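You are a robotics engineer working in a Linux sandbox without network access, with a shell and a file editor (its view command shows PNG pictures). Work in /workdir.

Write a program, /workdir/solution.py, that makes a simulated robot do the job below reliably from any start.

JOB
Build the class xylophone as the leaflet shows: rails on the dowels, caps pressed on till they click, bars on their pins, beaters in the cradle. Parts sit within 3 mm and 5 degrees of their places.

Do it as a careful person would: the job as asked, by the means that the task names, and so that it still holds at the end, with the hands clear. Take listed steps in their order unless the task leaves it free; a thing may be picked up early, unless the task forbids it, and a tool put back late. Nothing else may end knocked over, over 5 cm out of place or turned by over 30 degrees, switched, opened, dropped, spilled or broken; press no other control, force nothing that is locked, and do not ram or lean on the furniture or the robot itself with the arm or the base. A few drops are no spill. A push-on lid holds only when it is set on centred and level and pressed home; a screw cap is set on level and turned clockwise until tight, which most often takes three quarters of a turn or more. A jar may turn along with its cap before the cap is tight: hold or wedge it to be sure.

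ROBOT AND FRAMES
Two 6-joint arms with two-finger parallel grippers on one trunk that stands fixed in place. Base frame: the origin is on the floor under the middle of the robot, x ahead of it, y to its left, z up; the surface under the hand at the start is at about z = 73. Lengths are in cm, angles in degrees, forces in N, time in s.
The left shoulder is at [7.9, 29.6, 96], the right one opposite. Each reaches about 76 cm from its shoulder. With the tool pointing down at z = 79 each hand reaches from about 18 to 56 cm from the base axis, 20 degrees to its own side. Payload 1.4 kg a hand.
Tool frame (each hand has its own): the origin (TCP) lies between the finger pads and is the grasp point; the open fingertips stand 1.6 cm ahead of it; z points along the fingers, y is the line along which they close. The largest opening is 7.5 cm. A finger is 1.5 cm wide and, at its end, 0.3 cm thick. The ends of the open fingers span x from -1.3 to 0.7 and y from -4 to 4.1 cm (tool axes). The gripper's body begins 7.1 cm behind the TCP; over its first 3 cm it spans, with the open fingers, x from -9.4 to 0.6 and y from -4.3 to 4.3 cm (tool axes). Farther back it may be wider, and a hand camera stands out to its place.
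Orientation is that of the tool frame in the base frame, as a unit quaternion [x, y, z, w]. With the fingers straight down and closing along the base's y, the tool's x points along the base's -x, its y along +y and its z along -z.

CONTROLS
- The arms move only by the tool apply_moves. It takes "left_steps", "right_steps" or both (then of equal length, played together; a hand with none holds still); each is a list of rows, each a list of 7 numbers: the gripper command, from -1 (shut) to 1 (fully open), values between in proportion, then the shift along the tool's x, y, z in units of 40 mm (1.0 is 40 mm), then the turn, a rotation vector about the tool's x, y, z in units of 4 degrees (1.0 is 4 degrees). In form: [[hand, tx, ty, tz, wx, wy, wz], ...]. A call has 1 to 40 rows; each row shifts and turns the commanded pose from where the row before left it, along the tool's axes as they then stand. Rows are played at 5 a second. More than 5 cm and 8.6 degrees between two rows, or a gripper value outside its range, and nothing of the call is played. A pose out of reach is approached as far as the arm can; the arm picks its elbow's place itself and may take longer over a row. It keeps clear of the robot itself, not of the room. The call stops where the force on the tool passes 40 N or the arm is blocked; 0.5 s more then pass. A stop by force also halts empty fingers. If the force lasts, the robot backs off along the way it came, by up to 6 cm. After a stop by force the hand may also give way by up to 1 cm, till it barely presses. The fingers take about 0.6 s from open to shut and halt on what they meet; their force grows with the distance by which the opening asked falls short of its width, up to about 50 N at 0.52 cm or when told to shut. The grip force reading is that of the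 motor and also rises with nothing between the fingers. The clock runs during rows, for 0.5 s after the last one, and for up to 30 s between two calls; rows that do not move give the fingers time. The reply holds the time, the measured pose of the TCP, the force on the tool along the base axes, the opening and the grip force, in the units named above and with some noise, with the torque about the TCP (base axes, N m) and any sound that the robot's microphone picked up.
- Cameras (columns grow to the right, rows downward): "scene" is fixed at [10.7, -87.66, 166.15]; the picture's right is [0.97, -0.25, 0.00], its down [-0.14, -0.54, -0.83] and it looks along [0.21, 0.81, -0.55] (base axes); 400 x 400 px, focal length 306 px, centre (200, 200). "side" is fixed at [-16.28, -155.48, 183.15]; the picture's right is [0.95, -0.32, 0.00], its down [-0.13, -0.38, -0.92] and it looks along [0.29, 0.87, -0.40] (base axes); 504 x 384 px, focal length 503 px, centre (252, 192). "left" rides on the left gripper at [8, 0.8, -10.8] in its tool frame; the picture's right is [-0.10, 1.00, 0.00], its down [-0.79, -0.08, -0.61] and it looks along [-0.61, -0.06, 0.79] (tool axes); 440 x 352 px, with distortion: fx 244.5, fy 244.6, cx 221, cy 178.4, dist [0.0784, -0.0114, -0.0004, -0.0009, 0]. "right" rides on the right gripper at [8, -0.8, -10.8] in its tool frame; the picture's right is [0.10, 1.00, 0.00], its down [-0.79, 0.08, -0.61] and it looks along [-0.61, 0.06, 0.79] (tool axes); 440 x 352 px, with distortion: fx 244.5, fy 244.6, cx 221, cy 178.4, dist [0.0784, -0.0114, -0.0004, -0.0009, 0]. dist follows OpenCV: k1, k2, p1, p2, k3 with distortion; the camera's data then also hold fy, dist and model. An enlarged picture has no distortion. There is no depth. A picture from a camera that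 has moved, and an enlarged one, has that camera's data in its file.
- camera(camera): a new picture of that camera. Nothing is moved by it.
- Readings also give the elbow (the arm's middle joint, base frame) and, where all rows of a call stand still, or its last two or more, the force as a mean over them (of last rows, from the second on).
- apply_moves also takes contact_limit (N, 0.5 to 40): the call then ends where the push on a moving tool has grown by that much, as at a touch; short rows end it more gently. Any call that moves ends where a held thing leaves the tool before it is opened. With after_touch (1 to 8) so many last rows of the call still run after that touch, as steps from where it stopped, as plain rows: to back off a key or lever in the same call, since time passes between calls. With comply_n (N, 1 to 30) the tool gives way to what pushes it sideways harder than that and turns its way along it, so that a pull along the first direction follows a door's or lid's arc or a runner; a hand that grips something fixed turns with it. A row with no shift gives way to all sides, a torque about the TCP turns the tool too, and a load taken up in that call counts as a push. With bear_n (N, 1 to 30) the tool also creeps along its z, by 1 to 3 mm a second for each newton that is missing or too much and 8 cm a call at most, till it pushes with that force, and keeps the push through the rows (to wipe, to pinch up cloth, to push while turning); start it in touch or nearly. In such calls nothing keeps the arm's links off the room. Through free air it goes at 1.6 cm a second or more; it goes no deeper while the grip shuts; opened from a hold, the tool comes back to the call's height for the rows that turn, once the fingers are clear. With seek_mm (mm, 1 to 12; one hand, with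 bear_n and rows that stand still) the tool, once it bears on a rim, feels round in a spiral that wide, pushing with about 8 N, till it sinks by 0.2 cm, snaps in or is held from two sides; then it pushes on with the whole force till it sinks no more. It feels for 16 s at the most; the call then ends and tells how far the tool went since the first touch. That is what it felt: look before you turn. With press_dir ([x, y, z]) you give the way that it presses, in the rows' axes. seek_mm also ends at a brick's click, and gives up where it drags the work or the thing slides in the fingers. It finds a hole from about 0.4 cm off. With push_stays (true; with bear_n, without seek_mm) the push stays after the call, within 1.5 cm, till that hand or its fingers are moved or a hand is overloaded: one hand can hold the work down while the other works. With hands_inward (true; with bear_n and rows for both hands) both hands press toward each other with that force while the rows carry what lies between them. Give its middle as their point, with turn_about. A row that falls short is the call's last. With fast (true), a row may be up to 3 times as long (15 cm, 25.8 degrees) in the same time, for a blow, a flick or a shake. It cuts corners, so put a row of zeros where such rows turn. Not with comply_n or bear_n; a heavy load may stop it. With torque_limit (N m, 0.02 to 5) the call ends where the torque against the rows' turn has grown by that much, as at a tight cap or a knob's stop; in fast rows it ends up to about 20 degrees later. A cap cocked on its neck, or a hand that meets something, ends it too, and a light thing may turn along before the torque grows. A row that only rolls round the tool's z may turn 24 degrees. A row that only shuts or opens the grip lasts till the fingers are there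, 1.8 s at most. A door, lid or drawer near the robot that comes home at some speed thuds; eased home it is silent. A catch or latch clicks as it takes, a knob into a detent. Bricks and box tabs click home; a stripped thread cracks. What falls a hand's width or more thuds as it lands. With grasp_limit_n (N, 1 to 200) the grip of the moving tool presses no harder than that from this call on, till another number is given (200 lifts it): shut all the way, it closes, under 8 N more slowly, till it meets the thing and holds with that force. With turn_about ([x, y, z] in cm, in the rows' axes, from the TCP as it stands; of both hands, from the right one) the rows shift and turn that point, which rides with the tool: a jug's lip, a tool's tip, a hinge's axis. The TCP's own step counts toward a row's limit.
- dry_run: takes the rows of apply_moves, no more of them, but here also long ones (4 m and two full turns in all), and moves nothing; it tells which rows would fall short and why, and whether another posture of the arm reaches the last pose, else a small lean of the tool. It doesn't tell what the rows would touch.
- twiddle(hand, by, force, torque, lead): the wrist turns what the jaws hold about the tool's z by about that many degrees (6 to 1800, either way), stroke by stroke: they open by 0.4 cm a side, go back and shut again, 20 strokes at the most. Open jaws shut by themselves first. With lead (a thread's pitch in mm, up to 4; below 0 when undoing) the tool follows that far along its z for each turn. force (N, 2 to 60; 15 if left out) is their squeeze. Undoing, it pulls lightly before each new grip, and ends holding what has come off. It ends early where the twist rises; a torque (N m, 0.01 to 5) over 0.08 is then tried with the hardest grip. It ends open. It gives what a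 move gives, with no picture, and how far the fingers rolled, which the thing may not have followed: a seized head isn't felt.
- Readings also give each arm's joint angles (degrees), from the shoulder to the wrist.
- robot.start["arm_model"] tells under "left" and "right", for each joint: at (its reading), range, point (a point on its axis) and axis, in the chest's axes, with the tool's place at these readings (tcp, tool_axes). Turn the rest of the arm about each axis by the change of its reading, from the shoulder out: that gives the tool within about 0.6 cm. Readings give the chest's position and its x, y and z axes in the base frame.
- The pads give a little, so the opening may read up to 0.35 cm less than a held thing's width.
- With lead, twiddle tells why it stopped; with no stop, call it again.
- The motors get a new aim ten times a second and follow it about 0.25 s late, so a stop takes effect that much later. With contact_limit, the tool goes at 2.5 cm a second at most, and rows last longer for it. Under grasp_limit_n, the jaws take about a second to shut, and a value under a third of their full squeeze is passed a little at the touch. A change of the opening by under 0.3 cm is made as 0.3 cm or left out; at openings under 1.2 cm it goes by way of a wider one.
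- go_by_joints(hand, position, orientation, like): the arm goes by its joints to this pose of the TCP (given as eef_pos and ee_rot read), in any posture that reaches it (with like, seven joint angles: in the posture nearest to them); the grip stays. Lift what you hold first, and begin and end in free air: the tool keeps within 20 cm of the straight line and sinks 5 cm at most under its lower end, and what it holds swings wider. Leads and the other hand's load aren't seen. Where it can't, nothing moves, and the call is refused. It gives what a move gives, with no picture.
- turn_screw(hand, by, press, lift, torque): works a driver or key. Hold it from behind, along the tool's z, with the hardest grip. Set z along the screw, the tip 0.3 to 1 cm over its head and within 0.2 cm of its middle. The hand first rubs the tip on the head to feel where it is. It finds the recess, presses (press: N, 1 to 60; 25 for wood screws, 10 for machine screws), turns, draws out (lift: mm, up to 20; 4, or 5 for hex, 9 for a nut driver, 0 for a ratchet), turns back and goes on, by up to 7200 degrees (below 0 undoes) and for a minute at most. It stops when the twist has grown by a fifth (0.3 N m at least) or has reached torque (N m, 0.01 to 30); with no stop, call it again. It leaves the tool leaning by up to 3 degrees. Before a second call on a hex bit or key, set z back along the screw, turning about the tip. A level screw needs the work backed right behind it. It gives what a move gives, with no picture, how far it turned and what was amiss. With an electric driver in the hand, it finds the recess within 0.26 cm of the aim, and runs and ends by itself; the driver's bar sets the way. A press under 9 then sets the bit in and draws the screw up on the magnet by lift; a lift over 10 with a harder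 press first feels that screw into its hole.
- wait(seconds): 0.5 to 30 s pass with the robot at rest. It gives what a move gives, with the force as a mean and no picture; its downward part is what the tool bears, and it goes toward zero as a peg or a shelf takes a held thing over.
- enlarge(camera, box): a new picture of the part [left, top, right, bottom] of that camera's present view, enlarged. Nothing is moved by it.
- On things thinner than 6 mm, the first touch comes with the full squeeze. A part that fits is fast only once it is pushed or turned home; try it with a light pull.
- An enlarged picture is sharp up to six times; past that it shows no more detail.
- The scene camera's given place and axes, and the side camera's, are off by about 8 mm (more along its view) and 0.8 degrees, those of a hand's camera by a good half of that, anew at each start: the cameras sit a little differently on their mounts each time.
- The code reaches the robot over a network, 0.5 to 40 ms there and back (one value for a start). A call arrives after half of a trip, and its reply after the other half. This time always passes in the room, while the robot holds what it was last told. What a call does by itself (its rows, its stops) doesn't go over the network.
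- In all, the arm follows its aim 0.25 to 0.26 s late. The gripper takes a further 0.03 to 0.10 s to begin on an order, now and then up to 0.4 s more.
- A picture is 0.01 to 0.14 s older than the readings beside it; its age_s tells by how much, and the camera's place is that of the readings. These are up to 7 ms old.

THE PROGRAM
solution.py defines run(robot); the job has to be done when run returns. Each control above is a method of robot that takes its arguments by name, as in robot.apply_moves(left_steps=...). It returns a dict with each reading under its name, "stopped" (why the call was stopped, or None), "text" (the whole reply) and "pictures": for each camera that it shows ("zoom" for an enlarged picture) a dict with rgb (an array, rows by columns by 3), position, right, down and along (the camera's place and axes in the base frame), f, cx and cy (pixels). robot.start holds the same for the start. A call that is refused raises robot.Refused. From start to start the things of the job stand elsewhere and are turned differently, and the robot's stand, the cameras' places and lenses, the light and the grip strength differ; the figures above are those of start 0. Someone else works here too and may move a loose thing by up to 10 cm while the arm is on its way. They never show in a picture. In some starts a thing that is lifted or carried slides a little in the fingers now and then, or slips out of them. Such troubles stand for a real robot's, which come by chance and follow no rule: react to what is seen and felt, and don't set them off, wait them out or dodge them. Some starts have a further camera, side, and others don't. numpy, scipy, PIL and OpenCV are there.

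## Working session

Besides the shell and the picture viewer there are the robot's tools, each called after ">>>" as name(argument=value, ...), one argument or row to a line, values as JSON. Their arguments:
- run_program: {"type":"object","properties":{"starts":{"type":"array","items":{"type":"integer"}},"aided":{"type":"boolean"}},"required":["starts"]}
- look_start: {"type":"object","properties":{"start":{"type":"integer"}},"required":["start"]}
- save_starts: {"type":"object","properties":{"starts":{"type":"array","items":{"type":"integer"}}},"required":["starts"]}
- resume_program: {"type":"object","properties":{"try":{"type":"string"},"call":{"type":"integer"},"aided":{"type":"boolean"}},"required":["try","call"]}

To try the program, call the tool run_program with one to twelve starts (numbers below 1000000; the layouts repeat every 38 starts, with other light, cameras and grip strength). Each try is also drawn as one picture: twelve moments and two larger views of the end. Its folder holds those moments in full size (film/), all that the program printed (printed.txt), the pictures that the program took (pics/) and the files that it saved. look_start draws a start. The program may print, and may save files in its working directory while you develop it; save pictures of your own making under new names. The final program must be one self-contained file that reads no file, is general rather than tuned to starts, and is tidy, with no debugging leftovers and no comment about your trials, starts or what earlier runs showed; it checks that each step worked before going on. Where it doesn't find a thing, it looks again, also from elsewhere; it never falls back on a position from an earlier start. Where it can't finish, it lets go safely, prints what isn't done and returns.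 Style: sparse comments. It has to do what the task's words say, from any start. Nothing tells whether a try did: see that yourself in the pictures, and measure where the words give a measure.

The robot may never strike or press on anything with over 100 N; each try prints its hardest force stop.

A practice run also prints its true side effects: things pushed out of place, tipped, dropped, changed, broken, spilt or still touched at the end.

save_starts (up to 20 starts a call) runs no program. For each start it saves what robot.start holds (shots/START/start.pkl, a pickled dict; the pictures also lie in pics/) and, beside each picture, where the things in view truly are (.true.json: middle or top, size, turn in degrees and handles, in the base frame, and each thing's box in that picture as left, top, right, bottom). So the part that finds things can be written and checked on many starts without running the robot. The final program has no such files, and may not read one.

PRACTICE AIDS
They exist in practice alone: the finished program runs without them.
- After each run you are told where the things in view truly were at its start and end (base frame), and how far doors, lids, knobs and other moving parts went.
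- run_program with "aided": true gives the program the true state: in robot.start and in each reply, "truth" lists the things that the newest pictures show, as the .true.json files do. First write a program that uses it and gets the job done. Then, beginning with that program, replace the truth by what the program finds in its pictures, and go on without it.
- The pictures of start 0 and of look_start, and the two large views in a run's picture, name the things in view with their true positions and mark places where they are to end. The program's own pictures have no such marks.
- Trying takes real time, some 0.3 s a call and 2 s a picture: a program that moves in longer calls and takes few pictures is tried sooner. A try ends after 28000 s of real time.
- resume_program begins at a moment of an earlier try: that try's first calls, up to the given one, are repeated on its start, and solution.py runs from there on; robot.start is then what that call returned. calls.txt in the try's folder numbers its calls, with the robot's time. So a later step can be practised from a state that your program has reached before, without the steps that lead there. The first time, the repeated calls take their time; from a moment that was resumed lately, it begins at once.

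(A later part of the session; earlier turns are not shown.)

```bash
cd /workdir && cat src/e_kit.py src/f_plan.py
```

```text
# ---------------------------------------------------------------- the parts and where they are

TABLE = 73.0
PITCHES = np.r_[-50:-35:2.5, -35:35:5, 35:51:2.5] * DEG
PAD = 1.25


def spins(axis, degrees):
    return np.array([pose(R=rot(axis * a * DEG)) for a in degrees])


def stances(poses, *degrees):
    """Poses, each with how far a part may be rolled, tipped and turned from it."""
    return [(T, degrees) for T in poses]


class Grips(namedtuple("Grips", "pose width square cost spares")):
    """One grip or many: the tool's pose in the part's axes, the width pinched, whether the pads lie flat on the part,
    what speaks against it, and how far each finger stands off before it shuts."""

    def only(self, which):
        return Grips(*(column[which] for column in self))


class Part:
    """A part: T is its pose (None while unknown), mark its plainest spot, patch the size of what shows in its colour.

    ups are its own directions that can point up on a flat top, and stances the turns from which it is looked for.
    rests are the ways to let it go on a flat top, the most useful first.
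    pinches lists where the fingers may close on it: middle, axis, width, how far past they reach, and a cost;
    spare is how far each stands off it before.
    guide is the height over its place at which it meets its pins or dowels; keys are the points that meet them.
    """

    def __init__(self, kind):
        self.kind, self.T, self.last, self.hint, self.fitted = kind, None, None, (0.5, None), False
        self.turns, self.rolls, self.colour, self.spare = spins(Z, (0, 180)), None, "red", 0.75
        if kind == "rail":
            self.shape, self.keys, self.mark = rail_shape(), np.outer((1, -1), X * RAIL_HOLE), Z * RAIL_TOP / 2
            self.pinches = [(np.array([i * PIN_PITCH, 0, 2.3]), X, PIN_PITCH + 0.38, 0.6, cost)
                            for i, cost in ((0, 0.5), (1, 0.1), (-1, 0.1), (2, 0.2), (-2, 0.2))]
            self.guide, self.patch, self.spare = DOWEL_TOP - WALL_TOP, (33.5, 1.14), 0.5
            self.ups = spins(X, (0, 90, -90, 113, -113, 135, -135))[:, 2, :3]
            self.stances = stances(spins(X, (0, 90, -90)), 0, 0, 2) + stances(spins(X, (30, -30, 120, -120)), 20, 4, 2)
            rests = [spins(X, (20, -20, 35, -35)), spins(X, (90, -90)), spins(X, (100, -100)),
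                     spins(X, (130, -130))]
        elif kind == "cap":
            self.shape, self.keys, self.mark = cap_shape(), np.zeros((1, 3)), Z * CAP_TOP / 2
            self.turns, self.rolls = spins(Z, range(0, 360, 15)), Z
            self.pinches = [(apply(T, (x, 0, z)), T[:3, 1], 1.56, 0.55, cost) for T in self.turns[:12]
                            for x, z, cost in ((0, 0.85, 0), (0.25, 1.25, 1.5), (-0.25, 1.25, 1.5))]
            self.pinches.append((self.mark, Z, CAP_TOP, 0.45, 0.5))
            self.guide, self.patch, self.colour = DOWEL_TOP - WALL_TOP - RAIL_TOP, (1.56, 1.56), "black"
            self.ups = [Z, X, -X, -Z]
            sideways = spins(Z, range(0, 360, 90)) @ spins(Y, [90])
            self.stances = stances(spins(Y, (0, 180)), 0, 0, 0) + stances(sideways, 0, 0, 25)
            rests = [spins(Y, (angle, -angle)) for angle in (20, 90, 112)] + [spins(Y, [180])]
        elif kind == "beater":
            self.shape, self.keys, self.mark = beater_shape(), np.outer((1, -1), X * 7.5), X * BEATER_HEAD
            self.turns, self.rolls = spins(X, (0, 10, -10, 20, -20)), X
            self.pinches = [(X * x, Y, 1.1, 0.62, 0.03 * abs(x - 2)) for x in (2, -1, -4, 5)]
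            self.guide, self.patch = 1.0, (2.4, 2.4)
            self.ups, rests = [Z, rot(Y * 1.9 * DEG) @ Z], []
            self.stances = stances(spins(Z, range(0, 360, 40)), 0, 8, 14)
        else:
            length = bar_length(BARS.index(kind))
            self.shape, self.keys = bar_shape(BARS.index(kind)), np.outer((1, -1), X * 0.553 * length / 2)
            self.mark = Z * BAR_TOP / 2
            self.pinches = [(self.mark + X * x, axis, width, 0.25, 0.25 * abs(x))
                            for x in (0, 2, -2, 4.5, -4.5) for axis, width in ((Y, 2.48), (Z, BAR_TOP))]
            self.guide, self.patch, self.colour = PIN_TOP - FELT_TOP, (length, 2.48), kind
            self.ups = [Z, Y, -Y, -Z]
            self.stances = stances(spins(X, (0, 90)), 0, 0, 3) + stances(spins(X, (20, -20, 60, -60)), 14, 14, 3)
            rests = [spins(X, (25, -25, 50, -50)), spins(Y, (80, -80)), spins(X, (90, -90)), spins(X, [180])]
        self.shades = [self.colour] + ["felt"] * (self.colour == "red")
        self.name = kind + " bar" if kind in BARS else kind
        points = np.vstack([s.edges[:, 0] for s in self.shape])
        self.cloud = points[np.unique(np.rint(points / 0.5), axis=0, return_index=True)[1]]
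        self.soles = self.cloud[self.cloud[:, 2] < 1.45]
        if kind == "cap":
            self.soles = self.mark + 0.79 * np.r_[np.eye(3), -np.eye(3)]
        self.rests = [np.array([self.lying(T) for T in way]) for way in [spins(Y, [-1.9 * (kind == "beater")])] + rests]

    @property
    def firm(self):
        return self.fitted and self.kind in ("rail", "cap")

    def lose(self, near=None):
        self.last = apply(self.T, self.mark) if near is None else near
        self.T, self.hint, self.fitted = None, (0.5, None), False

    def misses(self, T, target):
        """How far its keys are, when it is at T, from theirs at the target."""
        return apply(T, self.keys) - apply(target, self.keys)

    def seated(self, target, lift=0.45):
        """Pins and dowels leave no room for small misses, but a beater can lie anywhere along its notches."""
        miss = self.misses(self.T, target)
        play = (0.45, 0.22) if self.kind == "beater" else 0.6
        return (np.abs(miss[:, :2]) < play).all() and miss[:, 2].max() < lift

    def about(self, T, turn):
        """T turned about the part's mark, in its own axes."""
        return T @ pose(self.mark) @ pose(R=rot(turn)) @ pose(-self.mark)

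    def lying(self, T):
        """The pose with T's tilt that it gets when it is tipped over its lowest point on a flat top."""
        yaw = np.arctan2(-T[0, 1], T[1, 1]) if self.kind == "cap" else yaw_of(T) * (T[2, 0] ** 2 < 0.9)
        R = rot(-Z * yaw) @ T[:3, :3]
        lowest = self.cloud[(self.cloud @ R[2]).argmin()]
        return pose(lowest * (1, 1, 0) - R @ lowest, R)

    def tilt(self, T):
        """The turn, in its own axes, that would lay it as on a flat top."""
        return np.cross(max(self.ups, key=lambda up: up @ T[2, :3]), T[2, :3])

    def settled(self, T):
        """Where it comes to lie when it is let go at T on a flat top."""
        pivot, up = pose(self.cloud[(self.cloud @ T[2, :3]).argmin()]), T[2, :3]
        turns = [unit(np.cross(other, up)) * np.arccos(min(other @ up, 1)) for other in self.ups]
        poses = [T @ pivot @ pose(R=rot(turn)) @ inv(pivot) for turn in sorted(turns, key=np.linalg.norm)]
        return next((P for P in poses if apply(P, self.mark)[2] < apply(T, self.mark)[2] + 0.01), T)

    def level(self, T):
        return np.linalg.norm(self.tilt(T)) < 3 * DEG

    def upright(self, T):
        return self.level(T) and T[2, 2] > 0.9

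    def unsteady(self, relief, poses):
        """What speaks against it lying at these poses: a half that hangs in the air, or points sunk in something."""
        soles = self.soles[::1 + len(self.soles) // 70]
        gaps = relief.gaps(poses, soles[:, None], 0.1)
        air = np.maximum(*(gaps[:, (soles[:, 0] - 0.4 * self.mark[0]) * half > -0.6].min(1) for half in (1, -1)))
        sunk = np.clip(-gaps - 0.15, 0, 1.5)
        return 0.1 * (np.clip(air - 0.15, 0, 2) + sunk.max(1)) + 0.3 * sunk.mean(1)

    def unrolled(self, T):
        """T with a round part's y laid level."""
        if self.kind == "beater":
            return self.about(T, -X * np.arctan2(T[2, 1], T[2, 2]))
        return self.about(T, Z * np.arctan2(T[2, 1], T[2, 0])) if self.kind == "cap" and abs(T[2, 2]) < 0.99 else T

    def doubt(self, T):
        """How far off a pose at which it was seen may be."""
        turn = 8 if self.kind == "cap" else 3
        return spread((0.3, 0.3, 0.08), (0.5, 0.5, turn)) if self.level(T) else spread(0.2, (4, turn, turn), T)

    def askew(self, up):
        """Further pinches: aslant on a cap on its side, across a rolled part, on an upturned rail's flanks."""
        if self.kind == "cap":
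            angles = [a for a in range(15, 180, 15) if a != 90 and abs(up[2]) < 0.3]
            return [(self.mark, rot(up * a * DEG) @ Z, 2.1, 0.45, 2) for a in angles]
        if self.kind == "beater" or min(abs(up[1:])) < 0.26 and (self.kind != "rail" or up[2] > 0.5):
            return []
        y = unit(np.cross(up, X))
        corners = np.vstack([s.corners for s in self.shape[:2]]) - self.mark
        across, heights = corners @ y, corners @ unit(up - up[0] * X)
        depth = -min(heights[side * across > (side * across).max() - 0.1].max() for side in (1, -1))
        middle = self.mark + y * (across.max() + across.min()) / 2
        ways = [(middle, y, np.ptp(across), np.clip(depth + 0.25, 0.25, 0.9))]
        ways += [(self.mark, Y, 1.8, 0.1)] * (self.kind == "rail" and bool(up[2] < -0.6))
        return [(middle + X * i * PIN_PITCH, *way, 1 + 0.3 * abs(i)) for middle, *way in ways for i in (0, 1, -1)]

    def grips(self, T):
        """The grips that pinch it when it lies at T."""
        grips, up = [], T[2, :3]
        pinches = self.pinches + self.askew(up)
        for (k, (middle, axis, width, depth, cost)), sign in itertools.product(enumerate(pinches), (1, -1)):
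            if abs(axis @ up) < 0.3 or k >= len(self.pinches):
                y = sign * axis
                down = unit((up @ y) * y - up)
                for pitch in PITCHES:
                    z = rot(-y * pitch) @ down
                    pad = middle - down * (0.35 * np.cos(pitch) + 0.6 * abs(np.sin(pitch)) - depth)
                    grip = pose(pad - PAD * z, np.c_[np.cross(y, z), y, z])
                    if self.kind == "rail" and axis is X and apply(grip, FINGER_END)[:, 2].min() <= 1.3:
                        continue
                    if self.kind != "rail" or axis is X or abs(z[0]) < 0.3:
                        grips.append((grip, width, k < len(self.pinches), cost + 2 * abs(axis @ up), (0.1, 0.1)))
        return Grips(*map(np.array, zip(*grips or [(T, 1, False, np.inf, (0, 0))])))


def finger_cloud(backs):
    """Points on a finger, so far back from its end, with its pad at y = 0."""
    points = []
    for back in backs:
        far, thick = -0.65 - 0.75 * back, max(0.3 + 0.18 * back, 0.46 * back - 0.5)
        for share in np.linspace(0, 1, 5 + int(1.5 * back)):
            points += [(0.62 + share * (far - 0.7), y, 1.6 - back) for y in (0, thick * (1 - 0.7 * share))]
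    return np.array(points)


FINGER_END, MIRROR = finger_cloud(np.r_[0:3:0.4]), np.array([[(1, 1, 1)], [(1, -1, 1)]])


@functools.lru_cache
def hand_cloud(gap, ends=True):
    """Points on the fingers, the gripper's body and its camera, in the tool's axes."""
    fingers = (finger_cloud(np.r_[0 if ends else 3:9:0.75]) + Y * gap / 2) * MIRROR
    body = itertools.product(np.linspace(-9.4, 1, 8), np.linspace(-5, 5, 7), (-7, -11, -16))
    camera = np.array(list(itertools.product((-2.4, -0.8, 0.8, 2.4), (-3, -1.5, 0, 1.5, 3), (0.3, -2.6))))
    return np.vstack([*fingers, list(body), camera @ rot(-Y * 38 * DEG).T + (8, 0, -10.8)])


class Relief:
    """How high a scene reaches over each spot of the table; the hand is to pass it by the clearance."""

    CELL, CORNER, SIZE = 0.1, np.array([5, -75]), np.array([950, 1500])

    def __init__(self, scene, clearance=0.6):
        self.tops, self.clearance = {0: np.zeros(self.SIZE, np.float32)}, clearance
        for solid, T in ((solid, T) for solids, T in scene for solid in solids):
            cells = self.cells(apply(T, solid.corners))
            area = tuple(map(slice, cells.min(0), cells.max(0) + 1))
            x, y = (index * self.CELL + corner for index, corner in zip(np.ogrid[area], self.CORNER))
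            top, bottom = np.inf, -np.inf
            for a, b, c, d in solid.planes @ inv(T):
                height = (a * x + d + b * y).astype(np.float32) / np.float32(-c if abs(c) > 1e-6 else -1e-6)
                top, bottom = (np.minimum(top, height), bottom) if c > -1e-6 else (top, np.maximum(bottom, height))
            self.tops[0][area] = np.maximum(self.tops[0][area], np.where(top > bottom, top, 0))

    def cells(self, points):
        return np.clip(np.rint((points[..., :2] - self.CORNER) / self.CELL).astype(int), 0, self.SIZE - 1)

    def gaps(self, poses, points, margin=0):
        """For each pose, how far these points stay over all that lies within the margin around them."""
        if margin not in self.tops:
            self.tops[margin] = cv2.dilate(self.tops[0], np.ones((2 * round(margin / self.CELL) + 1,) * 2))
        P = points.reshape(-1, 3) @ np.swapaxes(poses[..., :3, :3], -1, -2) + poses[..., None, :3, 3]
        gaps = P[..., 2] - self.tops[margin][tuple(np.moveaxis(self.cells(P), -1, 0))]
        return gaps.reshape(poses.shape[:-2] + points.shape[:-1]).min(-1)


class Kit:
    """The box on its board (T), and the parts. leeway scales the margins that are kept from what stands around."""

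    def __init__(self):
        self.T, self.box, self.board, self.leeway = None, box_shape(), board_shape(), 2
        self.parts = [Part(kind) for kind in ("rail",) * 2 + ("cap",) * 4 + BARS + ("beater",) * 2]

    def steps(self):
        """The leaflet's steps, in order: the kind of part and its place in the box's axes."""
        for a, b in (DOWELS[:2], DOWELS[2:]):
            yield "rail", flat((a[0] + b[0]) / 2, 0, WALL_TOP, np.arctan2(a[1] - b[1], a[0] - b[0]))
        for x, y in DOWELS:
            yield "cap", flat(x, y, WALL_TOP + RAIL_TOP)
        for i, colour in enumerate(BARS):
            yield colour, flat(MIDDLE, (3.5 - i) * BAR_PITCH, WALL_TOP + FELT_TOP)
        for x in NOTCHES:
            yield "beater", flat(x, 0, CRADLE_AXIS, -90 * DEG)

    def landmarks(self):
        """What stands firmly enough to tell where a camera is."""
        return [(self.box + self.board, self.T)] + [(p.shape, p.T) for p in self.parts if p.firm]

    def others(self, *but):
        return [(p.shape, p.T) for p in self.parts if p.T is not None and not p.firm and p not in but]

    def obstacles(self, but=None):
        return self.landmarks() + self.others(but) + [(surroundings(self.leeway), self.T)]

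    def likely(self, part, T, eye):
        """What a rough pose seen from eye may stand for: the part lying level on something, or leaning on something."""
        relief, tilt, poses = Relief(self.obstacles(part)), part.tilt(T), []
        if np.linalg.norm(tilt) < 20 * DEG:
            level, slides = part.about(T, tilt), np.arange(-2, 2, 0.03)
            slid = np.array([shifted(level, unit(apply(T, part.mark) - eye) * slide) for slide in slides])
            gaps = np.abs(relief.gaps(slid, part.soles)) + part.unsteady(relief, slid)
            if gaps.min() < 0.12:
                poses.append(slid[(gaps + 0.03 * np.abs(slides)).argmin()])
        ground = apply(T, part.cloud)[:, 2] - relief.gaps(T, part.cloud[:, None], 0.3)
        return poses + [T] * bool(np.ptp(ground) > 0.3 and not (poses and part.level(T)))

    def rests(self, part, point):
        """A beater's pose on the board's rest, if its head is about at that point."""
        poses = [self.T @ flat(0, side * REST_Y, REST_AXIS) for side in (1, -1)] * (part.kind == "beater")
        return [T for T in poses if np.linalg.norm((apply(T, part.mark) - point)[:2]) < 3.5]

    def spots(self, part, rest):
        """Poses at which the part can be let go at this tilt: on the bare board, or a rail across the box."""
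        grid = itertools.product(np.arange(-17, 8, 3), np.arange(-33, 34, 3), np.arange(-180, 180, 30) * DEG)
        spots, cloud = np.array([flat(x, y, 0, yaw) for x, y, yaw in grid]), part.cloud[::5]
        points = np.einsum("nij,kj->nki", spots[:, :2, :3], np.r_[cloud, apply(rest, cloud)]) + spots[:, None, :2, 3]
        edge = 0.8 if part.kind == "rail" else 2.0
        free = (np.abs(points - (-4.3, 0)) < (16.5 - edge, 38 - edge)).all((1, 2))
        free &= (np.abs(points) > (12.3, 18.3)).any(2).all(1)
        spots, points = spots[free], points[free]
        others = [apply(inv(self.T) @ p.T, p.cloud)[:, :2] for p in self.parts if p.T is not None and p is not part]
        spots = spots[cKDTree(np.vstack(others + [(0, 0)])).query(points, distance_upper_bound=2)[0].min(1) > 1.5]
        if part.kind == "rail" and rest[2, 2] > -0.3:
            spots = np.vstack([spots, flat(MIDDLE, 0, WALL_TOP, 90 * DEG) @ part.turns])
        return self.T @ spots @ rest


# ---------------------------------------------------------------- choosing arms, grips and ways

Move = namedtuple("Move", "cost arm grip target")
HOVER = 4.5
OUTERMOST = np.array([(-9.4, 5, -7, 1), (-9.4, -5, -7, 1), (9.7, 3, -9.1, 1), (9.7, -3, -9.1, 1)])


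def effort(arm, T):
    """How awkward these tool poses are for the arm, with the lift above them; infinite out of reach."""
    q = arm.cal.joints(np.array([T, T + HOVER * np.outer((0, 0, 1, 0), (0, 0, 0, 1))]))
    least, stretch = slack(arm.side, q).min(0), np.clip(-q[..., 2].min(0) / (30 * DEG) - 1, 0, None)
    lean = np.arccos(np.clip(-T[..., 2, 2], -1, 1))
    height = (T[..., 2, :] @ OUTERMOST.T).min(-1) - TABLE
    cost = (lean / (33 * DEG)) ** 3 + 1.5 * np.clip(1 - least / (15 * DEG), 0, 1) ** 2 + 2 * stretch ** 2
    cost += 0.6 * np.abs(T[..., 2, 0] + 0.2) + 2 * (height < BOARD_THICKNESS + 0.6)
    return np.where((least > 1.5 * DEG) & (lean < 52 * DEG) & (height > 0.6), cost, np.inf)


def room(relief, poses, widths, spares=(-0.1, 0.1, 0.3, 0.5, 0.8, 1.1, 1.5)):
    """For each tool pose on a part of that width, how far each finger can stand off; -1 if the hand doesn't fit."""
    free, widths = np.zeros((len(poses), 2, len(spares)), bool), np.broadcast_to(np.round(widths, 2), len(poses))
    for width in set(widths):
        same, ends = widths == width, (FINGER_END + np.outer(np.add(spares, width / 2), Y)[:, None]) * MIRROR[:, None]
        free[same] = relief.gaps(poses[same], ends) > -0.1
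        free[same] &= relief.gaps(poses[same], hand_cloud(width + 1, False), 0.5)[:, None, None] > relief.clearance
    return np.r_[-1, spares][np.cumprod(free, -1).sum(-1)]


def hidden(arm, T, point):
    """Whether the point is out of the camera's picture, or behind the hand or the robot's plate, at these poses."""
    back = inv(arm.cal.base(arm.cal.x))
    right, down, ahead = np.moveaxis(inv(T @ arm.eye)[..., :3, :] @ np.r_[point, 1], -1, 0)
    (x, _, z), point = np.moveaxis((back @ T @ arm.eye)[..., :3, 3], -1, 0), apply(back, point) - 1.3 * X
    front, _, top = PLATE.high - point
    behind = (x - point[0]) * top < front * np.maximum(z - point[2], top)
    return behind | (np.abs(right) > 0.8 * ahead) | (np.abs(down + 0.19 * ahead) > 0.41 * ahead)


def takes(relief, arm, part, T, shunned=()):
    """The grips with which the arm can take the part at T; those that were tried before count for less."""
    grips = part.grips(T)
    grips.cost[:] += effort(arm, T @ grips.pose) + 1.5 * hidden(arm, T @ grips.pose, apply(T, part.mark))
    for tried in (G for other, G in shunned if other is arm):
        grips.cost[:] += 0.5 * np.exp(-((grips.pose - tried) ** 2).sum((1, 2)) / 0.1)
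    grips = grips.only(np.isfinite(grips.cost))
    free = room(relief, T @ grips.pose, grips.width)
    grips.cost[:] += 2 * np.clip(1 - free.min(1) / 1.1, 0, None) ** 2
    return grips._replace(spares=np.clip(free / 2, 0.1, part.spare)).only(free.min(1) > -1)


def best_move(relief, options, targets):
    """The easiest way to one of the targets with one of the arms' grips, or None."""
    moves = []
    for arm, grips in options:
        table = grips.cost + effort(arm, targets[:, None] @ grips.pose)
        t, g = np.unravel_index(np.argsort(table, None)[:min(np.isfinite(table).sum(), 600)], table.shape)
        fitting = room(relief, targets[t] @ grips.pose[g], grips.width[g], [0.1]).min(1) > 0
        for t, g in zip(t[fitting][:1], g[fitting]):
            moves.append(Move(table[t, g], arm, grips.only(g), targets[t]))
    return min(moves, key=lambda move: move.cost, default=None)


def reach_costs(options, spots):
    """For each spot, the least effort of one of the arms' grips there, with that grip's own cost."""
    best = np.full(len(spots), np.inf)
    for arm, grips in options:
        grips = grips.only(np.argsort(grips.cost)[:min(np.isfinite(grips.cost).sum(), 160)])
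        best = np.minimum(best, (grips.cost + effort(arm, spots[:, None] @ grips.pose)).min(1, initial=np.inf))
    return best


def plan(kit, arms, part, targets, shunned=()):
    """The next move toward one of the targets: there at once, or to a spot on the board where the part lies better.

    Where it will stay as it is set down, a further move has to lead on from there.
    """
    relief, best, goals = Relief(kit.obstacles(part), 0.3 * kit.leeway), None, targets
    options = [(arm, takes(relief, arm, part, part.T, shunned)) for arm in arms]
    if part.T[2, 2] > 0.5:
        best = best_move(relief, [(arm, grips.only(grips.square)) for arm, grips in options], targets)
    for level, rests in enumerate(part.rests):
        if level and part.upright(part.T) or best and (level > 1 or best.cost < 3.5):
            break
        stays, spots, ranks = part.level(rests[0]), [], []
        for rest in rests:
            spots.append(kit.spots(part, rest))
            ranks.append(reach_costs(options, spots[-1]))
            if stays:
                grips = part.grips(rest)
                costs = [grips.cost + effort(arm, goals[:, None] @ grips.pose).min(0) for arm in arms]
                ranks[-1] += reach_costs(zip(arms, (grips._replace(cost=cost) for cost in costs)), spots[-1])
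        spots = np.vstack(spots)
        ranks = np.hstack(ranks) + 0.01 * np.linalg.norm(spots[:, :3, 3] - part.T[:3, 3], axis=1)
        for k in np.argsort(ranks)[:min(np.isfinite(ranks).sum(), 25)]:
            if best and ranks[k] + 2 >= best.cost:
                break
            first, cost = best_move(relief, options, spots[k][None]), 2 if stays else 4
            if first and stays:
                second = best_move(relief, [(arm, takes(relief, arm, part, spots[k])) for arm in arms], goals)
                cost += second.cost if second else np.inf
            if first and first.cost + cost < (best.cost if best else np.inf):
                best = first._replace(cost=first.cost + cost)
        goals = np.vstack([goals, np.random.default_rng(0).permutation(spots)[:60]])
    return best


def nearest_spot(kit, arm):
    """Where the arm can most easily set down what it holds: level if it can, else at its present tilt."""
    part, relief = arm.holds, Relief(kit.obstacles(arm.holds))
    for lift, rest in itertools.product((0, 0.5, 1.2), (part.rests[0][0], part.lying(arm.T @ inv(arm.grip)))):
        spots = pose(Z * lift) @ kit.spots(part, rest)
        costs = effort(arm, spots @ arm.grip) + 0.03 * np.linalg.norm(spots[:, :3, 3] - arm.T[:3, 3], axis=1)
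        spots = spots[np.argsort(costs)[:np.isfinite(costs).sum()]]
        for spot in spots[room(relief, spots @ arm.grip, arm.gap, [0.5]).min(1) > 0]:
            return spot
    raise Trouble(f"there is no room to set the {part.name} down")


def view(arm, point, height):
    """A tool pose that high over the point from which the camera sees it past the fingers; None if out of reach."""
    bearing = np.arctan2(point[1] - 30 * arm.side, point[0] - 6)
    angles = np.array(list(itertools.product(np.arange(-75, 76, 15), np.arange(-35, 41, 5)))) * DEG
    poses = np.array([tool((0, 0, point[2] + height), yaw, pitch) for yaw, pitch in angles])
    cameras = poses @ arm.eye
    rays = cameras[:, :3, :3] @ (0, -0.25, 1)
    poses[:, :2, 3] = (point - cameras[:, :3, 3] + rays * (cameras[:, 2, 3:] - point[2]) / rays[:, 2:])[:, :2]
    cost = np.abs(angles - (0.3 * bearing, 0)) @ (0.4, 1)
    cost += sum(hidden(arm, poses, point - X * back) for back in (0, 3, 6))
    cost[arm.slack(poses) < 5 * DEG] = np.inf
    return poses[cost.argmin()] if np.isfinite(cost).any() else None


def crossings(arm, a, b):
    """Ways from pose a to pose b, straight or on the arm's own arc. A load is turned away from the table's edge."""
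    qa, qb = arm.cal.joints(np.array([a, b]))
    line = b[:3, 3] - a[:3, 3]
    moving, turning = np.linalg.norm(line) / 3.5, np.abs(qb - qa).max() / (6.5 * DEG)
    rows = max(moving, turning) / (0.5 if arm.holds else 0.7)
    shares = 0.5 - 0.5 * np.cos(np.linspace(0, np.pi, int(rows) + 2))
    arc = np.array([arm.cal.tool(q) for q in qa + np.outer(shares, qb - qa)])
    chord = a[:3, 3] + np.outer(shares, line)
    ways = [chord + bulge * (arc[:, :3, 3] - chord) for bulge in ((0, 0, 0), (1, 1, 0), (1, 1, 1))]
    if arm.holds and turning > 1.3 * moving:
        ways.insert(0, a[:3, 3] + np.outer(1 - (1 - shares) ** 2 if line[0] > 0 else shares ** 2, line))
    for way in ways:
        arc[:, :3, 3] = way
        yield arc.copy()


def route(kit, arm, goal):
    """Tool poses from here to the goal: up, across as low as is safe, and down."""
    start, part = arm.T, arm.holds
    cloud, relief = hand_cloud(round(max(arm.gap, arm.opening), 1))[::2], Relief(kit.obstacles(part))
    if part:
        cloud = np.vstack([cloud, apply(inv(arm.grip), part.cloud)])
    least = min(arm.slack(start), arm.slack(goal), 1 * DEG) - 0.5 * DEG
    for height in np.arange(min(start[2, 3], goal[2, 3]), 104, 1.5):
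        up, down = arm.ascent(start, height), arm.ascent(goal, height)[::-1]
        for across in crossings(arm, up[-1], down[0]):
            path, lowest = up[1:] + list(across) + down[1:], (cloud @ across[:, 2, :3].T + across[:, 2, 3]).min()
            if lowest > kit.T[2, 3] + 2.6 and relief.gaps(across, cloud, 1.3).min() > 1.3:
                if arm.slack(np.array(path)).min() > least:
                    return path
    raise Trouble("no free way for the arm")
```

```bash
cd /workdir && cat src/g_eyes.py; cat src/a_kin.py
```

```text
# ---------------------------------------------------------------- looking

class Eyes:
    """Keeps the arms' calibrations and the parts' poses up to date from the hands' cameras.

    vain lists the kinds of parts and the spots at which one seemed to lie, but didn't from close by.
    """

    def __init__(self, kit):
        self.kit, self.vain = kit, []

    def disprove(self, part):
        if part.T is not None:
            part.lose()
        self.vain.append((part.kind, part.last))

    def hand(self, arm, T, held=True):
        scene = [(hand_shade(round(arm.gap, 1)), T), ([PLATE], T @ inv(arm.T) @ arm.cal.base(arm.cal.x))]
        return scene + [(arm.holds.shape, T @ inv(arm.grip))] if held and arm.holds else scene

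    def find_camera(self, arm):
        """Finds how the camera sits on the hand, from the open fingertips in its picture."""
        gap, here = round(arm.gap, 1), np.eye(4)
        pic = arm.photo(apply(arm.T, Z * 0.5), 2.4)
        match = Match([pic], arm.mount, [(fingertips(gap), here)], [], arm.mount[:3, 3], spread(0.45, 0.4),
                      [(hand_shade(gap, False), here)])
        return match.share, inv(match.moved(here)) @ arm.mount

    def find_box(self, arm):
        """Looks for the box's brown from above and calibrates the arm roughly by it; tells whether it is seen."""
        pic, camera = arm.photo(), arm.T @ arm.eye
        x, y = np.mgrid[10:90:0.5, -60:60:0.5]
        P = apply(inv(camera), np.dstack([x, y, np.full_like(x, TABLE + 3.5)]))
        uv, free = pic.project(P), render(pic, camera, self.hand(arm, arm.T))[0] != "hand"
        free = ndimage.minimum_filter(free, 15).astype(np.float32)
        seen = pic.inside(uv) & (P[..., 2] > 5) & (sample(free, uv) > 0.5)
        light, red, yellow = np.moveaxis(sample(pic.tones, uv), -1, 0)
        bright = seen & (light >= np.percentile(light[seen], 70))
        light, red, yellow = (a - np.median(a[bright]) for a in (light, red, yellow))
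        brown = (light < -0.3) & (red > 0.12) & (red < 0.75) & (yellow > 0)
        evidence = np.where(brown, 1, np.where(light < -0.3, -0.3, -1)).astype(np.float32) * seen
        best, grid = (300, None), np.dstack([*np.mgrid[-22:22.1:0.5, -22:22.1:0.5], np.zeros((89, 89))])
        for yaw in np.arange(-30, 31, 5) * DEG:
            outside = (np.abs(grid @ rot(Z * yaw))[..., :2] - (10.8, 16.75)).max(-1)
            kernel = np.where(outside < 0, 1, -0.7 * (outside < 2.5)).astype(np.float32)
            score = cv2.filter2D(evidence, -1, kernel, borderType=cv2.BORDER_CONSTANT) / 4 - 60 * abs(yaw)
            k = np.unravel_index(score.argmax(), score.shape)
            if score[k] > best[0]:
                best = score[k], flat(x[k], y[k], TABLE + BOARD_THICKNESS, yaw)
        box = best[1]
        if box is None:
            return False
        if self.kit.T is None:
            self.kit.T = pose(box[:3, 3])
        H = np.eye(6)
        H[:3, 3:] = np.cross(box[:3, 3] - arm.T[:3, 3], np.eye(3))
        H = H[[0, 1, 5]] / np.array([[1.5], [1.5], [5 * DEG]])
        arm.cal.learn(arm.q, self.kit.T @ inv(box) @ arm.T, H.T @ H)
        return self.find_arm(arm, [pic])

    def find_arm(self, arm, pics):
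        """Finds where the tool truly is, from the box, the board and the fitted parts in its pictures.

        The farther that is from where it should be, the more edges have to speak for it.
        """
        best = None
        for extra in (spread(0.08, 0.2), spread(0.6, 2)):
            T, cov = arm.T, 2 * arm.cal.doubt(arm.q) + extra
            for _ in range(3):
                match = Match(pics, T @ arm.eye, self.kit.landmarks(), self.hand(arm, T), T[:3, 3], cov,
                              self.kit.others(arm.holds))
                T, cov = inv(match.moved(np.eye(4))) @ T, spread(0.3, 1)
                if np.linalg.norm(match.shift * (1, 1, 1, 20, 20, 20)) < 0.6 or match.count < 80:
                    break
            needed = min(25 + 4 * arm.cal.surprise(arm.q, T, match.info), 130)
            if match.share > 0.5 and match.count > needed and (not best or match.count > 1.15 * best[0]):
                best = match.count, T, match.info
                if match.share > 0.7:
                    break
        if best:
            arm.cal.learn(arm.q, *best[1:])
        return bool(best)

    def look(self, arm, point=None, zoom=2.5):
        arm.settle()
        pics = [arm.photo()] + ([] if point is None else [arm.photo(point, zoom)])
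        self.find_arm(arm, pics)
        return pics

    def match(self, arm, pics, part, T, cov):
        """The part's pose near T that suits the pictures best, and the share of its outline seen there."""
        held = part is arm.holds
        others = self.kit.landmarks() + self.kit.others(part, arm.holds) + self.hand(arm, arm.T, not held)
        pivot = apply(arm.T, Z * PAD) if held else apply(T, part.mark)
        match = Match(pics, arm.T @ arm.eye, [(part.shape, T)], others, pivot, cov)
        if part.rolls is not None:
            axis = T[:3, :3] @ part.rolls
            match.shift[3:] -= (match.shift[3:] @ axis) * axis
        return match.moved(T), match.share * (match.count >= 10)

    def patches(self, arm, pic, part):
        """Patches of the part's colour that nothing known explains, each as points just over the ground there."""
        camera = arm.T @ arm.eye
        expected, ground = render(pic, camera, self.kit.obstacles(part) + self.hand(arm, arm.T))
        rays = pic.rays(np.indices(pic.size).T.astype(float)) @ camera[:3, :3].T
        reach = (ground + 0.8 - camera[2, 3]) / np.minimum(rays[..., 2], -0.01)
        size, mask = np.maximum(reach, 1) * (rays @ camera[:3, 2]) / pic.f, likeness(pic, expected, part.colour)
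        free = ~ndimage.binary_dilation(np.isin(expected, part.shades + ["hand"]), iterations=3)
        if part.kind == "cap":
            mask = blobs(pic.rgb, 0.85 / size) & free
        else:
            mask = ndimage.binary_closing((mask > 0) & free, iterations=2)
        if part.kind == "rail":
            table = ndimage.binary_erosion(expected == "table", iterations=3)
            mask |= (likeness(pic, expected, "wood") > 0) & table & free
        elif part.kind != "cap":
            inside = ndimage.distance_transform_edt(ndimage.binary_fill_holes(mask)) * size
            core = inside > (0.7 if part.kind == "beater" else 0.35)
            mask &= ndimage.distance_transform_edt(~core) * size < 0.8 if core.any() else False
        labels, count = ndimage.label(mask)
        for pixels in sorted((labels == k + 1 for k in range(count)), key=lambda pixels: -pixels.sum()):
            level = np.percentile(np.where(expected == "paper", self.kit.T[2, 3], ground)[pixels], 80) + 0.8
            P = camera[:3, 3] + rays[pixels] * (level - camera[2, 3]) / rays[pixels][:, 2:]
            grounded = np.isin(expected[pixels], ("", "paper")).mean() < 0.5
            if len(P) > 3 and grounded and max(16, self.kit.T[0, 3] - 28) < P[:, 0].mean() < 85:
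                yield P

    def hunt(self, arm, pic, part, P):
        """Poses at which the part would show as the patch P, the likeliest first. Each stance breeds its own."""
        middle, (variances, axes), length = P.mean(0), np.linalg.eigh(np.cov(P[:, :2].T)), part.patch[0]
        across, along = np.sqrt(12 * np.maximum(variances, 0))
        if across > 1.5 * part.patch[1] + 1 or along > 1.3 * length + 1 or along < 0.25 * length * (part.kind != "cap"):
            return []
        camera, rng = arm.T @ arm.eye, np.random.default_rng(0)
        contour = Contour(pic, camera, part, self.kit.obstacles(part) + self.hand(arm, arm.T))
        relief = Relief(self.kit.obstacles(part))
        sight, tips = middle - camera[:3, 3], np.array([tip for _, tip in part.stances])
        starts = flat(*middle, np.arctan2(axes[1, 1], axes[0, 1])) @ np.array([T for T, _ in part.stances])
        scale = np.c_[np.tile((0.3 + max(length - along, 0) / 2.5, 0.3, 1.5), (len(tips), 1)), tips * DEG][:, None]
        genes, groups = rng.normal(size=(len(tips), 400, 6)), np.arange(len(tips))[:, None]
        for size in 0.35 * 0.8 ** np.arange(12):
            d = (genes * scale).reshape(-1, 6)
            poses = np.repeat(starts, genes.shape[1], 0)
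            poses[:, :3, 3] += d[:, :2] @ np.c_[axes[:, ::-1].T, (0, 0)] + d[:, 2:3] * unit(sight)
            turns, tilts = Rotation.from_euler("z", d[:, 5:]), Rotation.from_euler("xy", d[:, 3:5])
            poses[:, :3, :3] = turns.as_matrix() @ poses[:, :3, :3] @ tilts.as_matrix()
            poses = poses @ pose(-part.mark)
            scores = contour.scores(poses, round(max(max(0.7 * size, 0.04) * pic.f / np.linalg.norm(sight), 1)))
            scores -= part.unsteady(relief, poses)
            order = np.argsort(-scores.reshape(len(tips), -1))[:, :12]
            best, picks = genes[groups, order], rng.integers(12, size=(3, 130))
            mixed = best[:, picks[0] // 2] + 0.6 * (best[:, picks[1]] - best[:, picks[2]])
            genes = np.hstack([best, mixed + 0.5 * size * rng.normal(size=mixed.shape)])
        found = poses.reshape(len(tips), -1, 4, 4)[groups, order][:, 0]
        best = scores.reshape(len(tips), -1).max(1) + 0.04 * ~tips[:, :2].any(1)
        order = [k for k in np.argsort(-best)[:3] if best[k] > best.max() - 0.08]
        least = max(best.max() - 0.25, 0.25)
        return [(part.unrolled(found[k]), best[k]) for k in dict.fromkeys([0] + order) if best[k] > least]

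    def faced(self, arm, pics, part, T):
        """T, or for a bar T turned over: as its letters or their lack show, else as it was thought to lie."""
        if part.kind not in BARS:
            return T
        if part.T is not None and T[:3, 2] @ part.T[:3, 2] < -0.5:
            T = part.about(T, X * np.pi)
        back, prints = inv(arm.T @ arm.eye), []
        toward = unit(inv(back @ T)[:3, 3] - part.mark)[2]
        scene = [(solids, back @ P) for solids, P in self.kit.obstacles(part) + self.hand(arm, arm.T)]
        letter = np.c_[np.mgrid[-0.62:0.62:9j, -0.62:0.62:9j].reshape(2, -1).T, np.full(81, BAR_TOP * (toward > 0))]
        for end in (1, -1) * bool(abs(toward) > 0.3):
            P = apply(back @ T, letter + X * end * (part.patch[0] / 2 - 1.35))
            if (cast(scene, unit(P))[0] > np.linalg.norm(P, axis=1) - 0.3).all():
                for pic in [pic for pic in pics if pic.inside(pic.project(P), 2).all()][-1:]:
                    dark, light = np.percentile(sample(pic.rgb, pic.project(P)[None])[0] + 14.0, (10, 90), 0)
                    contrast = np.log(light / dark).max() * (1.5 if part.kind == "pink" else 1)
                    glare = contrast < 0.42 and dark.min() > 164
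                    prints += [contrast] * (not glare)
        wrong = prints and (max(prints) < 0.26 if toward > 0 else max(prints) > 0.42)
        return part.about(T, X * np.pi) if wrong else T

    def filled(self, arm, pic, part, T, reach):
        """For each pixel that should show the part's colour when it is at T, whether that colour is within reach."""
        camera, scene = arm.T @ arm.eye, self.kit.obstacles(part) + self.hand(arm, arm.T)
        expected, heights = render(pic, camera, scene + [(part.shape, T)])
        own = np.isin(expected, part.shades) & (heights > render(pic, camera, scene)[1])
        own &= ~ndimage.binary_dilation(expected == "hand", iterations=6)
        return ndimage.maximum_filter(likeness(pic, expected, part.colour), 2 * reach + 1)[own] > 0.3

    def plausible(self, arm, pic, part, T):
        """Whether most of the part, at T, is in the picture and clear of the hand, and a bar's colour fills it.

        A red bar on its edge may just as well be the felt of a rail that is still missing.
        """
        if part.kind == "red" and abs(T[2, 2]) < 0.9 and any(p.T is None for p in self.kit.parts if p.kind == "rail"):
            return False
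        back = inv(arm.T @ arm.eye)
        P, hand = apply(back @ T, part.cloud), [(solids, back @ H) for solids, H in self.hand(arm, arm.T)]
        if np.mean(pic.inside(pic.project(P)) & (cast(hand, unit(P))[0] > np.linalg.norm(P, axis=1))) < 0.5:
            return False
        fill = self.filled(arm, pic, part, T, 1) if part.kind in BARS else [1]
        return sum(fill) > 0.75 * len(fill)

    def detect(self, arm, pics, part):
        """The part's likeliest pose anywhere in the first picture, and how well it is seen there."""
        best, most, eye = (None, 0), 0, (arm.T @ arm.eye)[:3, 3]
        patches = list(itertools.islice(self.patches(arm, pics[0], part), 4))
        if part.T is not None:
            patches.sort(key=lambda P: np.linalg.norm(P.mean(0) - apply(part.T, part.mark)))
        for P in patches:
            for T in self.kit.rests(part, P.mean(0)):
                close = [pics[0], arm.photo(apply(T, part.mark), 4.5)]
                found, share = self.match(arm, close, part, T, spread((0.5, 0.2, 0.1), 0.3))
                if share > 0.65:
                    return found, 1
            close = [arm.photo(P.mean(0), 4.5)] if part.kind == "cap" else pics
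            doubt = sum(0.15 for kind, spot in self.vain if kind == part.kind and np.linalg.norm(spot - P.mean(0)) < 2)
            for rough, score in self.hunt(arm, close[0], part, P):
                for T in self.kit.likely(part, rough, eye):
                    found, share = self.match(arm, close, part, T, part.doubt(T))
                    share -= doubt
                    worth = share + (2 if part.kind == "cap" else 0.5) * score + 0.18 * part.level(T)
                    if worth > most and self.plausible(arm, pics[0], part, found):
                        sure = share + 0.15 if part.kind == "cap" else max(share, 0.45 * share + 0.55 * score)
                        best, most = (self.faced(arm, close, part, found), sure), worth
            if best[1] > 0.8:
                break
        return best

    def gone(self, arm, pic, part):
        """Whether the picture plainly shows the part's spot, with neither its colour nor its outline."""
        camera, mark = arm.T @ arm.eye, apply(part.T, part.mark)
        if not pic.inside(pic.project(apply(inv(camera), mark)), 10) or unit(mark - camera[:3, 3])[2] > -0.6:
            return False
        fill = self.filled(arm, pic, part, part.T, 3)
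        if len(fill) < 100 or fill.mean() > 0.4:
            return False
        return self.match(arm, [pic], part, part.T, part.doubt(part.T))[1] < 0.5

    def scan(self, arm, pics, least=0.78):
        """Forgets the loose parts that have gone from their spots, and looks for all whose poses are unknown."""
        parts, absent = [p for p in self.kit.parts if not p.fitted and p is not arm.holds], set()
        for part in parts:
            if part.T is not None and self.gone(arm, pics[0], part):
                part.lose()
        for part in parts:
            if part.T is None and part.kind not in absent:
                T, sure = self.detect(arm, pics, part)
                if sure > least:
                    part.T = T
                else:
                    part.hint = max(part.hint, (sure, T), key=lambda hint: hint[0])
                    absent.add(part.kind)

    def see_lying(self, arm, part, around=False):
        """Looks at a part where it is thought to lie, and with around at the others too; tells whether it is seen."""
        pics = self.look(arm, apply(part.T, part.mark))
        T, share = self.match(arm, pics, part, part.T, part.doubt(part.T))
        if share < 0.75 or around and not part.upright(T):
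            other, sure = self.detect(arm, pics, part)
            near = sure and np.linalg.norm(apply(other, part.cloud) - apply(T, part.mark), axis=1).min() < 1.6
            if sure > min(max(share + 0.1, 0.65), 0.8) and (near or share < 0.55):
                T, share = other, sure
        elif around:
            T = self.faced(arm, pics, part, T)
        if share > 0.5:
            part.T = min(T @ part.turns, key=lambda T: np.linalg.norm(diff(T, part.T)[3:]))
        if around:
            self.scan(arm, pics)
        return share > 0.5 and part.T is not None

    def see_held(self, arm, target):
        """Looks at how the part sits between the fingers, and at its target; tells whether it is held."""
        part, point = arm.holds, apply(arm.T, Z * PAD)
        if part.kind == "rail":
            point = min(apply(target, part.keys + Z * 2), key=lambda key: np.linalg.norm(key - point))
        pics, held = self.look(arm, point), arm.T @ inv(arm.grip)
        T, share = self.match(arm, pics, part, held, spread((0.08, 0.06, 0.08), (0.7, 1.2, 0.7), arm.T))
        if share < 0.8:
            slide = spread((0.6, 0.1, 0.6), (2, 12, 2), arm.T)
            other, better = self.match(arm, pics, part, self.match(arm, pics, part, held, slide)[0], 0.2 * slide)
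            if better > share + (0.3 if part.kind == "beater" else 0.1):
                T, share = other, better
        if share > 0.5:
            arm.grip = inv(T) @ arm.T
        return share > 0.5
"""Builds the class xylophone: rails on the dowels, caps pressed on, bars on their pins, beaters in the cradle.

The kit's shapes are matched to the pictures of the hands' cameras; that tells both where the parts lie and where the
tools truly are. Lengths are in cm, angles in radians.
"""
import contextlib
import functools
import itertools
from collections import namedtuple

import cv2
import numpy as np
from scipy import ndimage
from scipy.linalg import block_diag
from scipy.spatial import ConvexHull, cKDTree
from scipy.spatial.transform import Rotation

DEG = np.pi / 180
X, Y, Z = np.eye(3)


# ---------------------------------------------------------------- poses

def rot(v):
    return cv2.Rodrigues(np.asarray(v, float))[0]


def rotvec(R):
    return Rotation.from_matrix(R[:3, :3]).as_rotvec()


def pose(p=(0, 0, 0), R=None):
    T = np.eye(4)
    T[:3, 3] = p
    if R is not None:
        T[:3, :3] = R
    return T


def inv(T):
    return np.linalg.inv(T)


def apply(T, P):
    return np.asarray(P, float) @ T[:3, :3].T + T[:3, 3]


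def flat(x, y, z, yaw=0.0):
    return pose((x, y, z), rot(Z * yaw))


def shifted(T, d):
    return pose(T[:3, 3] + d, T[:3, :3])


def nudged(T, d):
    """T shifted by d[:3] and turned about its own origin by d[3:], both in the outer axes."""
    return pose(T[:3, 3] + d[:3], rot(d[3:]) @ T[:3, :3])


def diff(A, B):
    """The d with nudged(B, d) == A."""
    return np.r_[A[:3, 3] - B[:3, 3], rotvec(A[:3, :3] @ B[:3, :3].T)]


def straight(A, B, pace=1.5):
    """Poses from A to B, without A."""
    d = diff(B, A)
    n = int(np.ceil(max(np.linalg.norm(d[:3]) / pace, np.linalg.norm(d[3:]) / (5 * DEG)) - 1e-6))
    return [nudged(A, d * (i + 1) / n) for i in range(n)]


def spread(shifts, degrees, T=np.eye(4)):
    """A covariance of shifts along and turns about the axes of T."""
    root = block_diag(T[:3, :3], T[:3, :3]) * np.r_[np.ones(3) * shifts, np.ones(3) * degrees * DEG]
    return root @ root.T


def yaw_of(T):
    return np.arctan2(T[1, 0], T[0, 0])


def unit(v):
    return v / np.maximum(np.linalg.norm(v, axis=-1, keepdims=True), 1e-12)


def tool(p, yaw=0.0, pitch=0.0):
    """Fingers down, leaning ahead by pitch, the whole turned by yaw; they close level."""
    return pose(p, rot(Z * yaw) @ rot(-Y * pitch) @ np.diag([-1.0, 1, -1]))


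# ---------------------------------------------------------------- arm kinematics

UPPER, FORE, BEND, WRIST = 26.4, np.hypot(24.5, 6), np.arctan2(6, 24.5), 7.4
TCP = np.array([4.4, 0, 16.63])
Q_LOW = np.array([-148, -88, -64, -88, -88, -118]) * DEG
Q_HIGH = np.array([148, 118, 69, 88, 88, 118]) * DEG
AXES = np.array([Z, Y, Y, Y, -Z, X])
LINKS = np.array([(2, 0, 0), (0, 0, UPPER), (24.5, 0, 6), (WRIST, 0, 0), (0, 0, 0), (TCP[2], 0, -TCP[0])])


def fk(side, q, axes=False):
    """Tool pose of the arm on this side (+1 left), or a stack of them; with axes also each joint's point and axis."""
    p, R, points, dirs = np.array([6.0, 30.0 * side, 96.0]), np.eye(3), [], []
    for angle, axis, link in zip(np.moveaxis(q, -1, 0)[..., None, None], AXES, LINKS):
        points.append(p)
        dirs.append(R @ axis)
        along = np.outer(axis, axis)
        R = R @ (along + np.cos(angle) * (np.eye(3) - along) + np.sin(angle) * np.cross(np.eye(3), axis))
        p = p + R @ link
    T = np.zeros(q.shape[:-1] + (4, 4))
    T[..., :3, :3], T[..., :3, 3], T[..., 3, 3] = R @ np.array([Z, Y, -X]), p, 1
    return (T, np.array(points), np.array(dirs)) if axes else T


def jacobian(side, q):
    T, points, dirs = fk(side, q, True)
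    return np.vstack([np.cross(dirs, T[:3, 3] - points).T, dirs.T])


def ik(side, T):
    """Joint angles for a tool pose, or a stack of them; beyond the arm's length the elbow comes out straight."""
    R = T[..., :3, :3]
    x, y, z = np.moveaxis(T[..., :3, 3] - R @ TCP - (6, 30 * side, 96), -1, 0)
    swing = np.arctan2(y, x)
    R, c, s = np.moveaxis(R, (-2, -1), (0, 1)), np.cos(swing), np.sin(swing)
    out, across, up = c * R[0] + s * R[1], c * R[1] - s * R[0], R[2]
    dip, turn = np.arctan2(-up[2], out[2]), -np.arcsin(np.clip(across[2], -1, 1))
    c, s = np.cos(dip), np.sin(dip)
    roll = np.arctan2(s * out[1] + c * up[1], np.sin(turn) * (c * out[1] - s * up[1]) + np.cos(turn) * across[1])
    r, h = np.hypot(x, y) - 2 - WRIST * c, z + WRIST * s
    bend = np.arccos(np.clip((r * r + h * h - UPPER ** 2 - FORE ** 2) / (2 * UPPER * FORE), -1, 1))
    shoulder = np.arctan2(r, h) - np.arctan2(FORE * np.sin(bend), UPPER + FORE * np.cos(bend))
    elbow = bend - np.pi / 2 + BEND
    return np.stack([swing, shoulder, elbow, dip - shoulder - elbow, turn, roll], -1)


def gravity(q):
    """Roughly what the arm's weight does at joints 2 to 5."""
    upper, fore, dip = np.moveaxis(np.cumsum(q[..., 1:4], -1), -1, 0)
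    wrist = (1.1 + 0.7 * np.cos(q[..., 4])) * np.cos(dip)
    elbow = wrist + 4.9 * np.cos(fore) + 1.2 * np.sin(fore)
    return np.stack([elbow + 8.4 * np.sin(upper), elbow, wrist, -0.7 * np.sin(dip) * np.sin(q[..., 4])], -1)


def slack(side, q):
    """How far (radians) the arm stays from its joints' ends and from the plate it stands on; below 0 out of reach."""
    points = np.array([(8, 0.8 * side, -10.8), (0.6, 2.2, 0.8), (0.6, -2.2, 0.8), (1, 6, -8.6), (1, -6, -8.6),
                       (-9, 4.7, -8), (-9, -4.7, -8)])
    front, top = np.array([(19.2, 87.2)] + [(17.9, 87)] * 2 + [(15.5, 91)] * 2 + [(18.7, 90.4)] * 2).T
    x, y, z = np.moveaxis(fk(side, q)[..., :3, :] @ np.c_[points, np.ones(7)].T, -2, 0)
    room = np.minimum(np.maximum(x - front, z - top).min(-1), np.hypot(x[..., 0] - 6, y[..., 0] - 30 * side) - 10.7)
    return np.minimum(np.minimum(q - Q_LOW, Q_HIGH - q).min(-1), room / 7)
```

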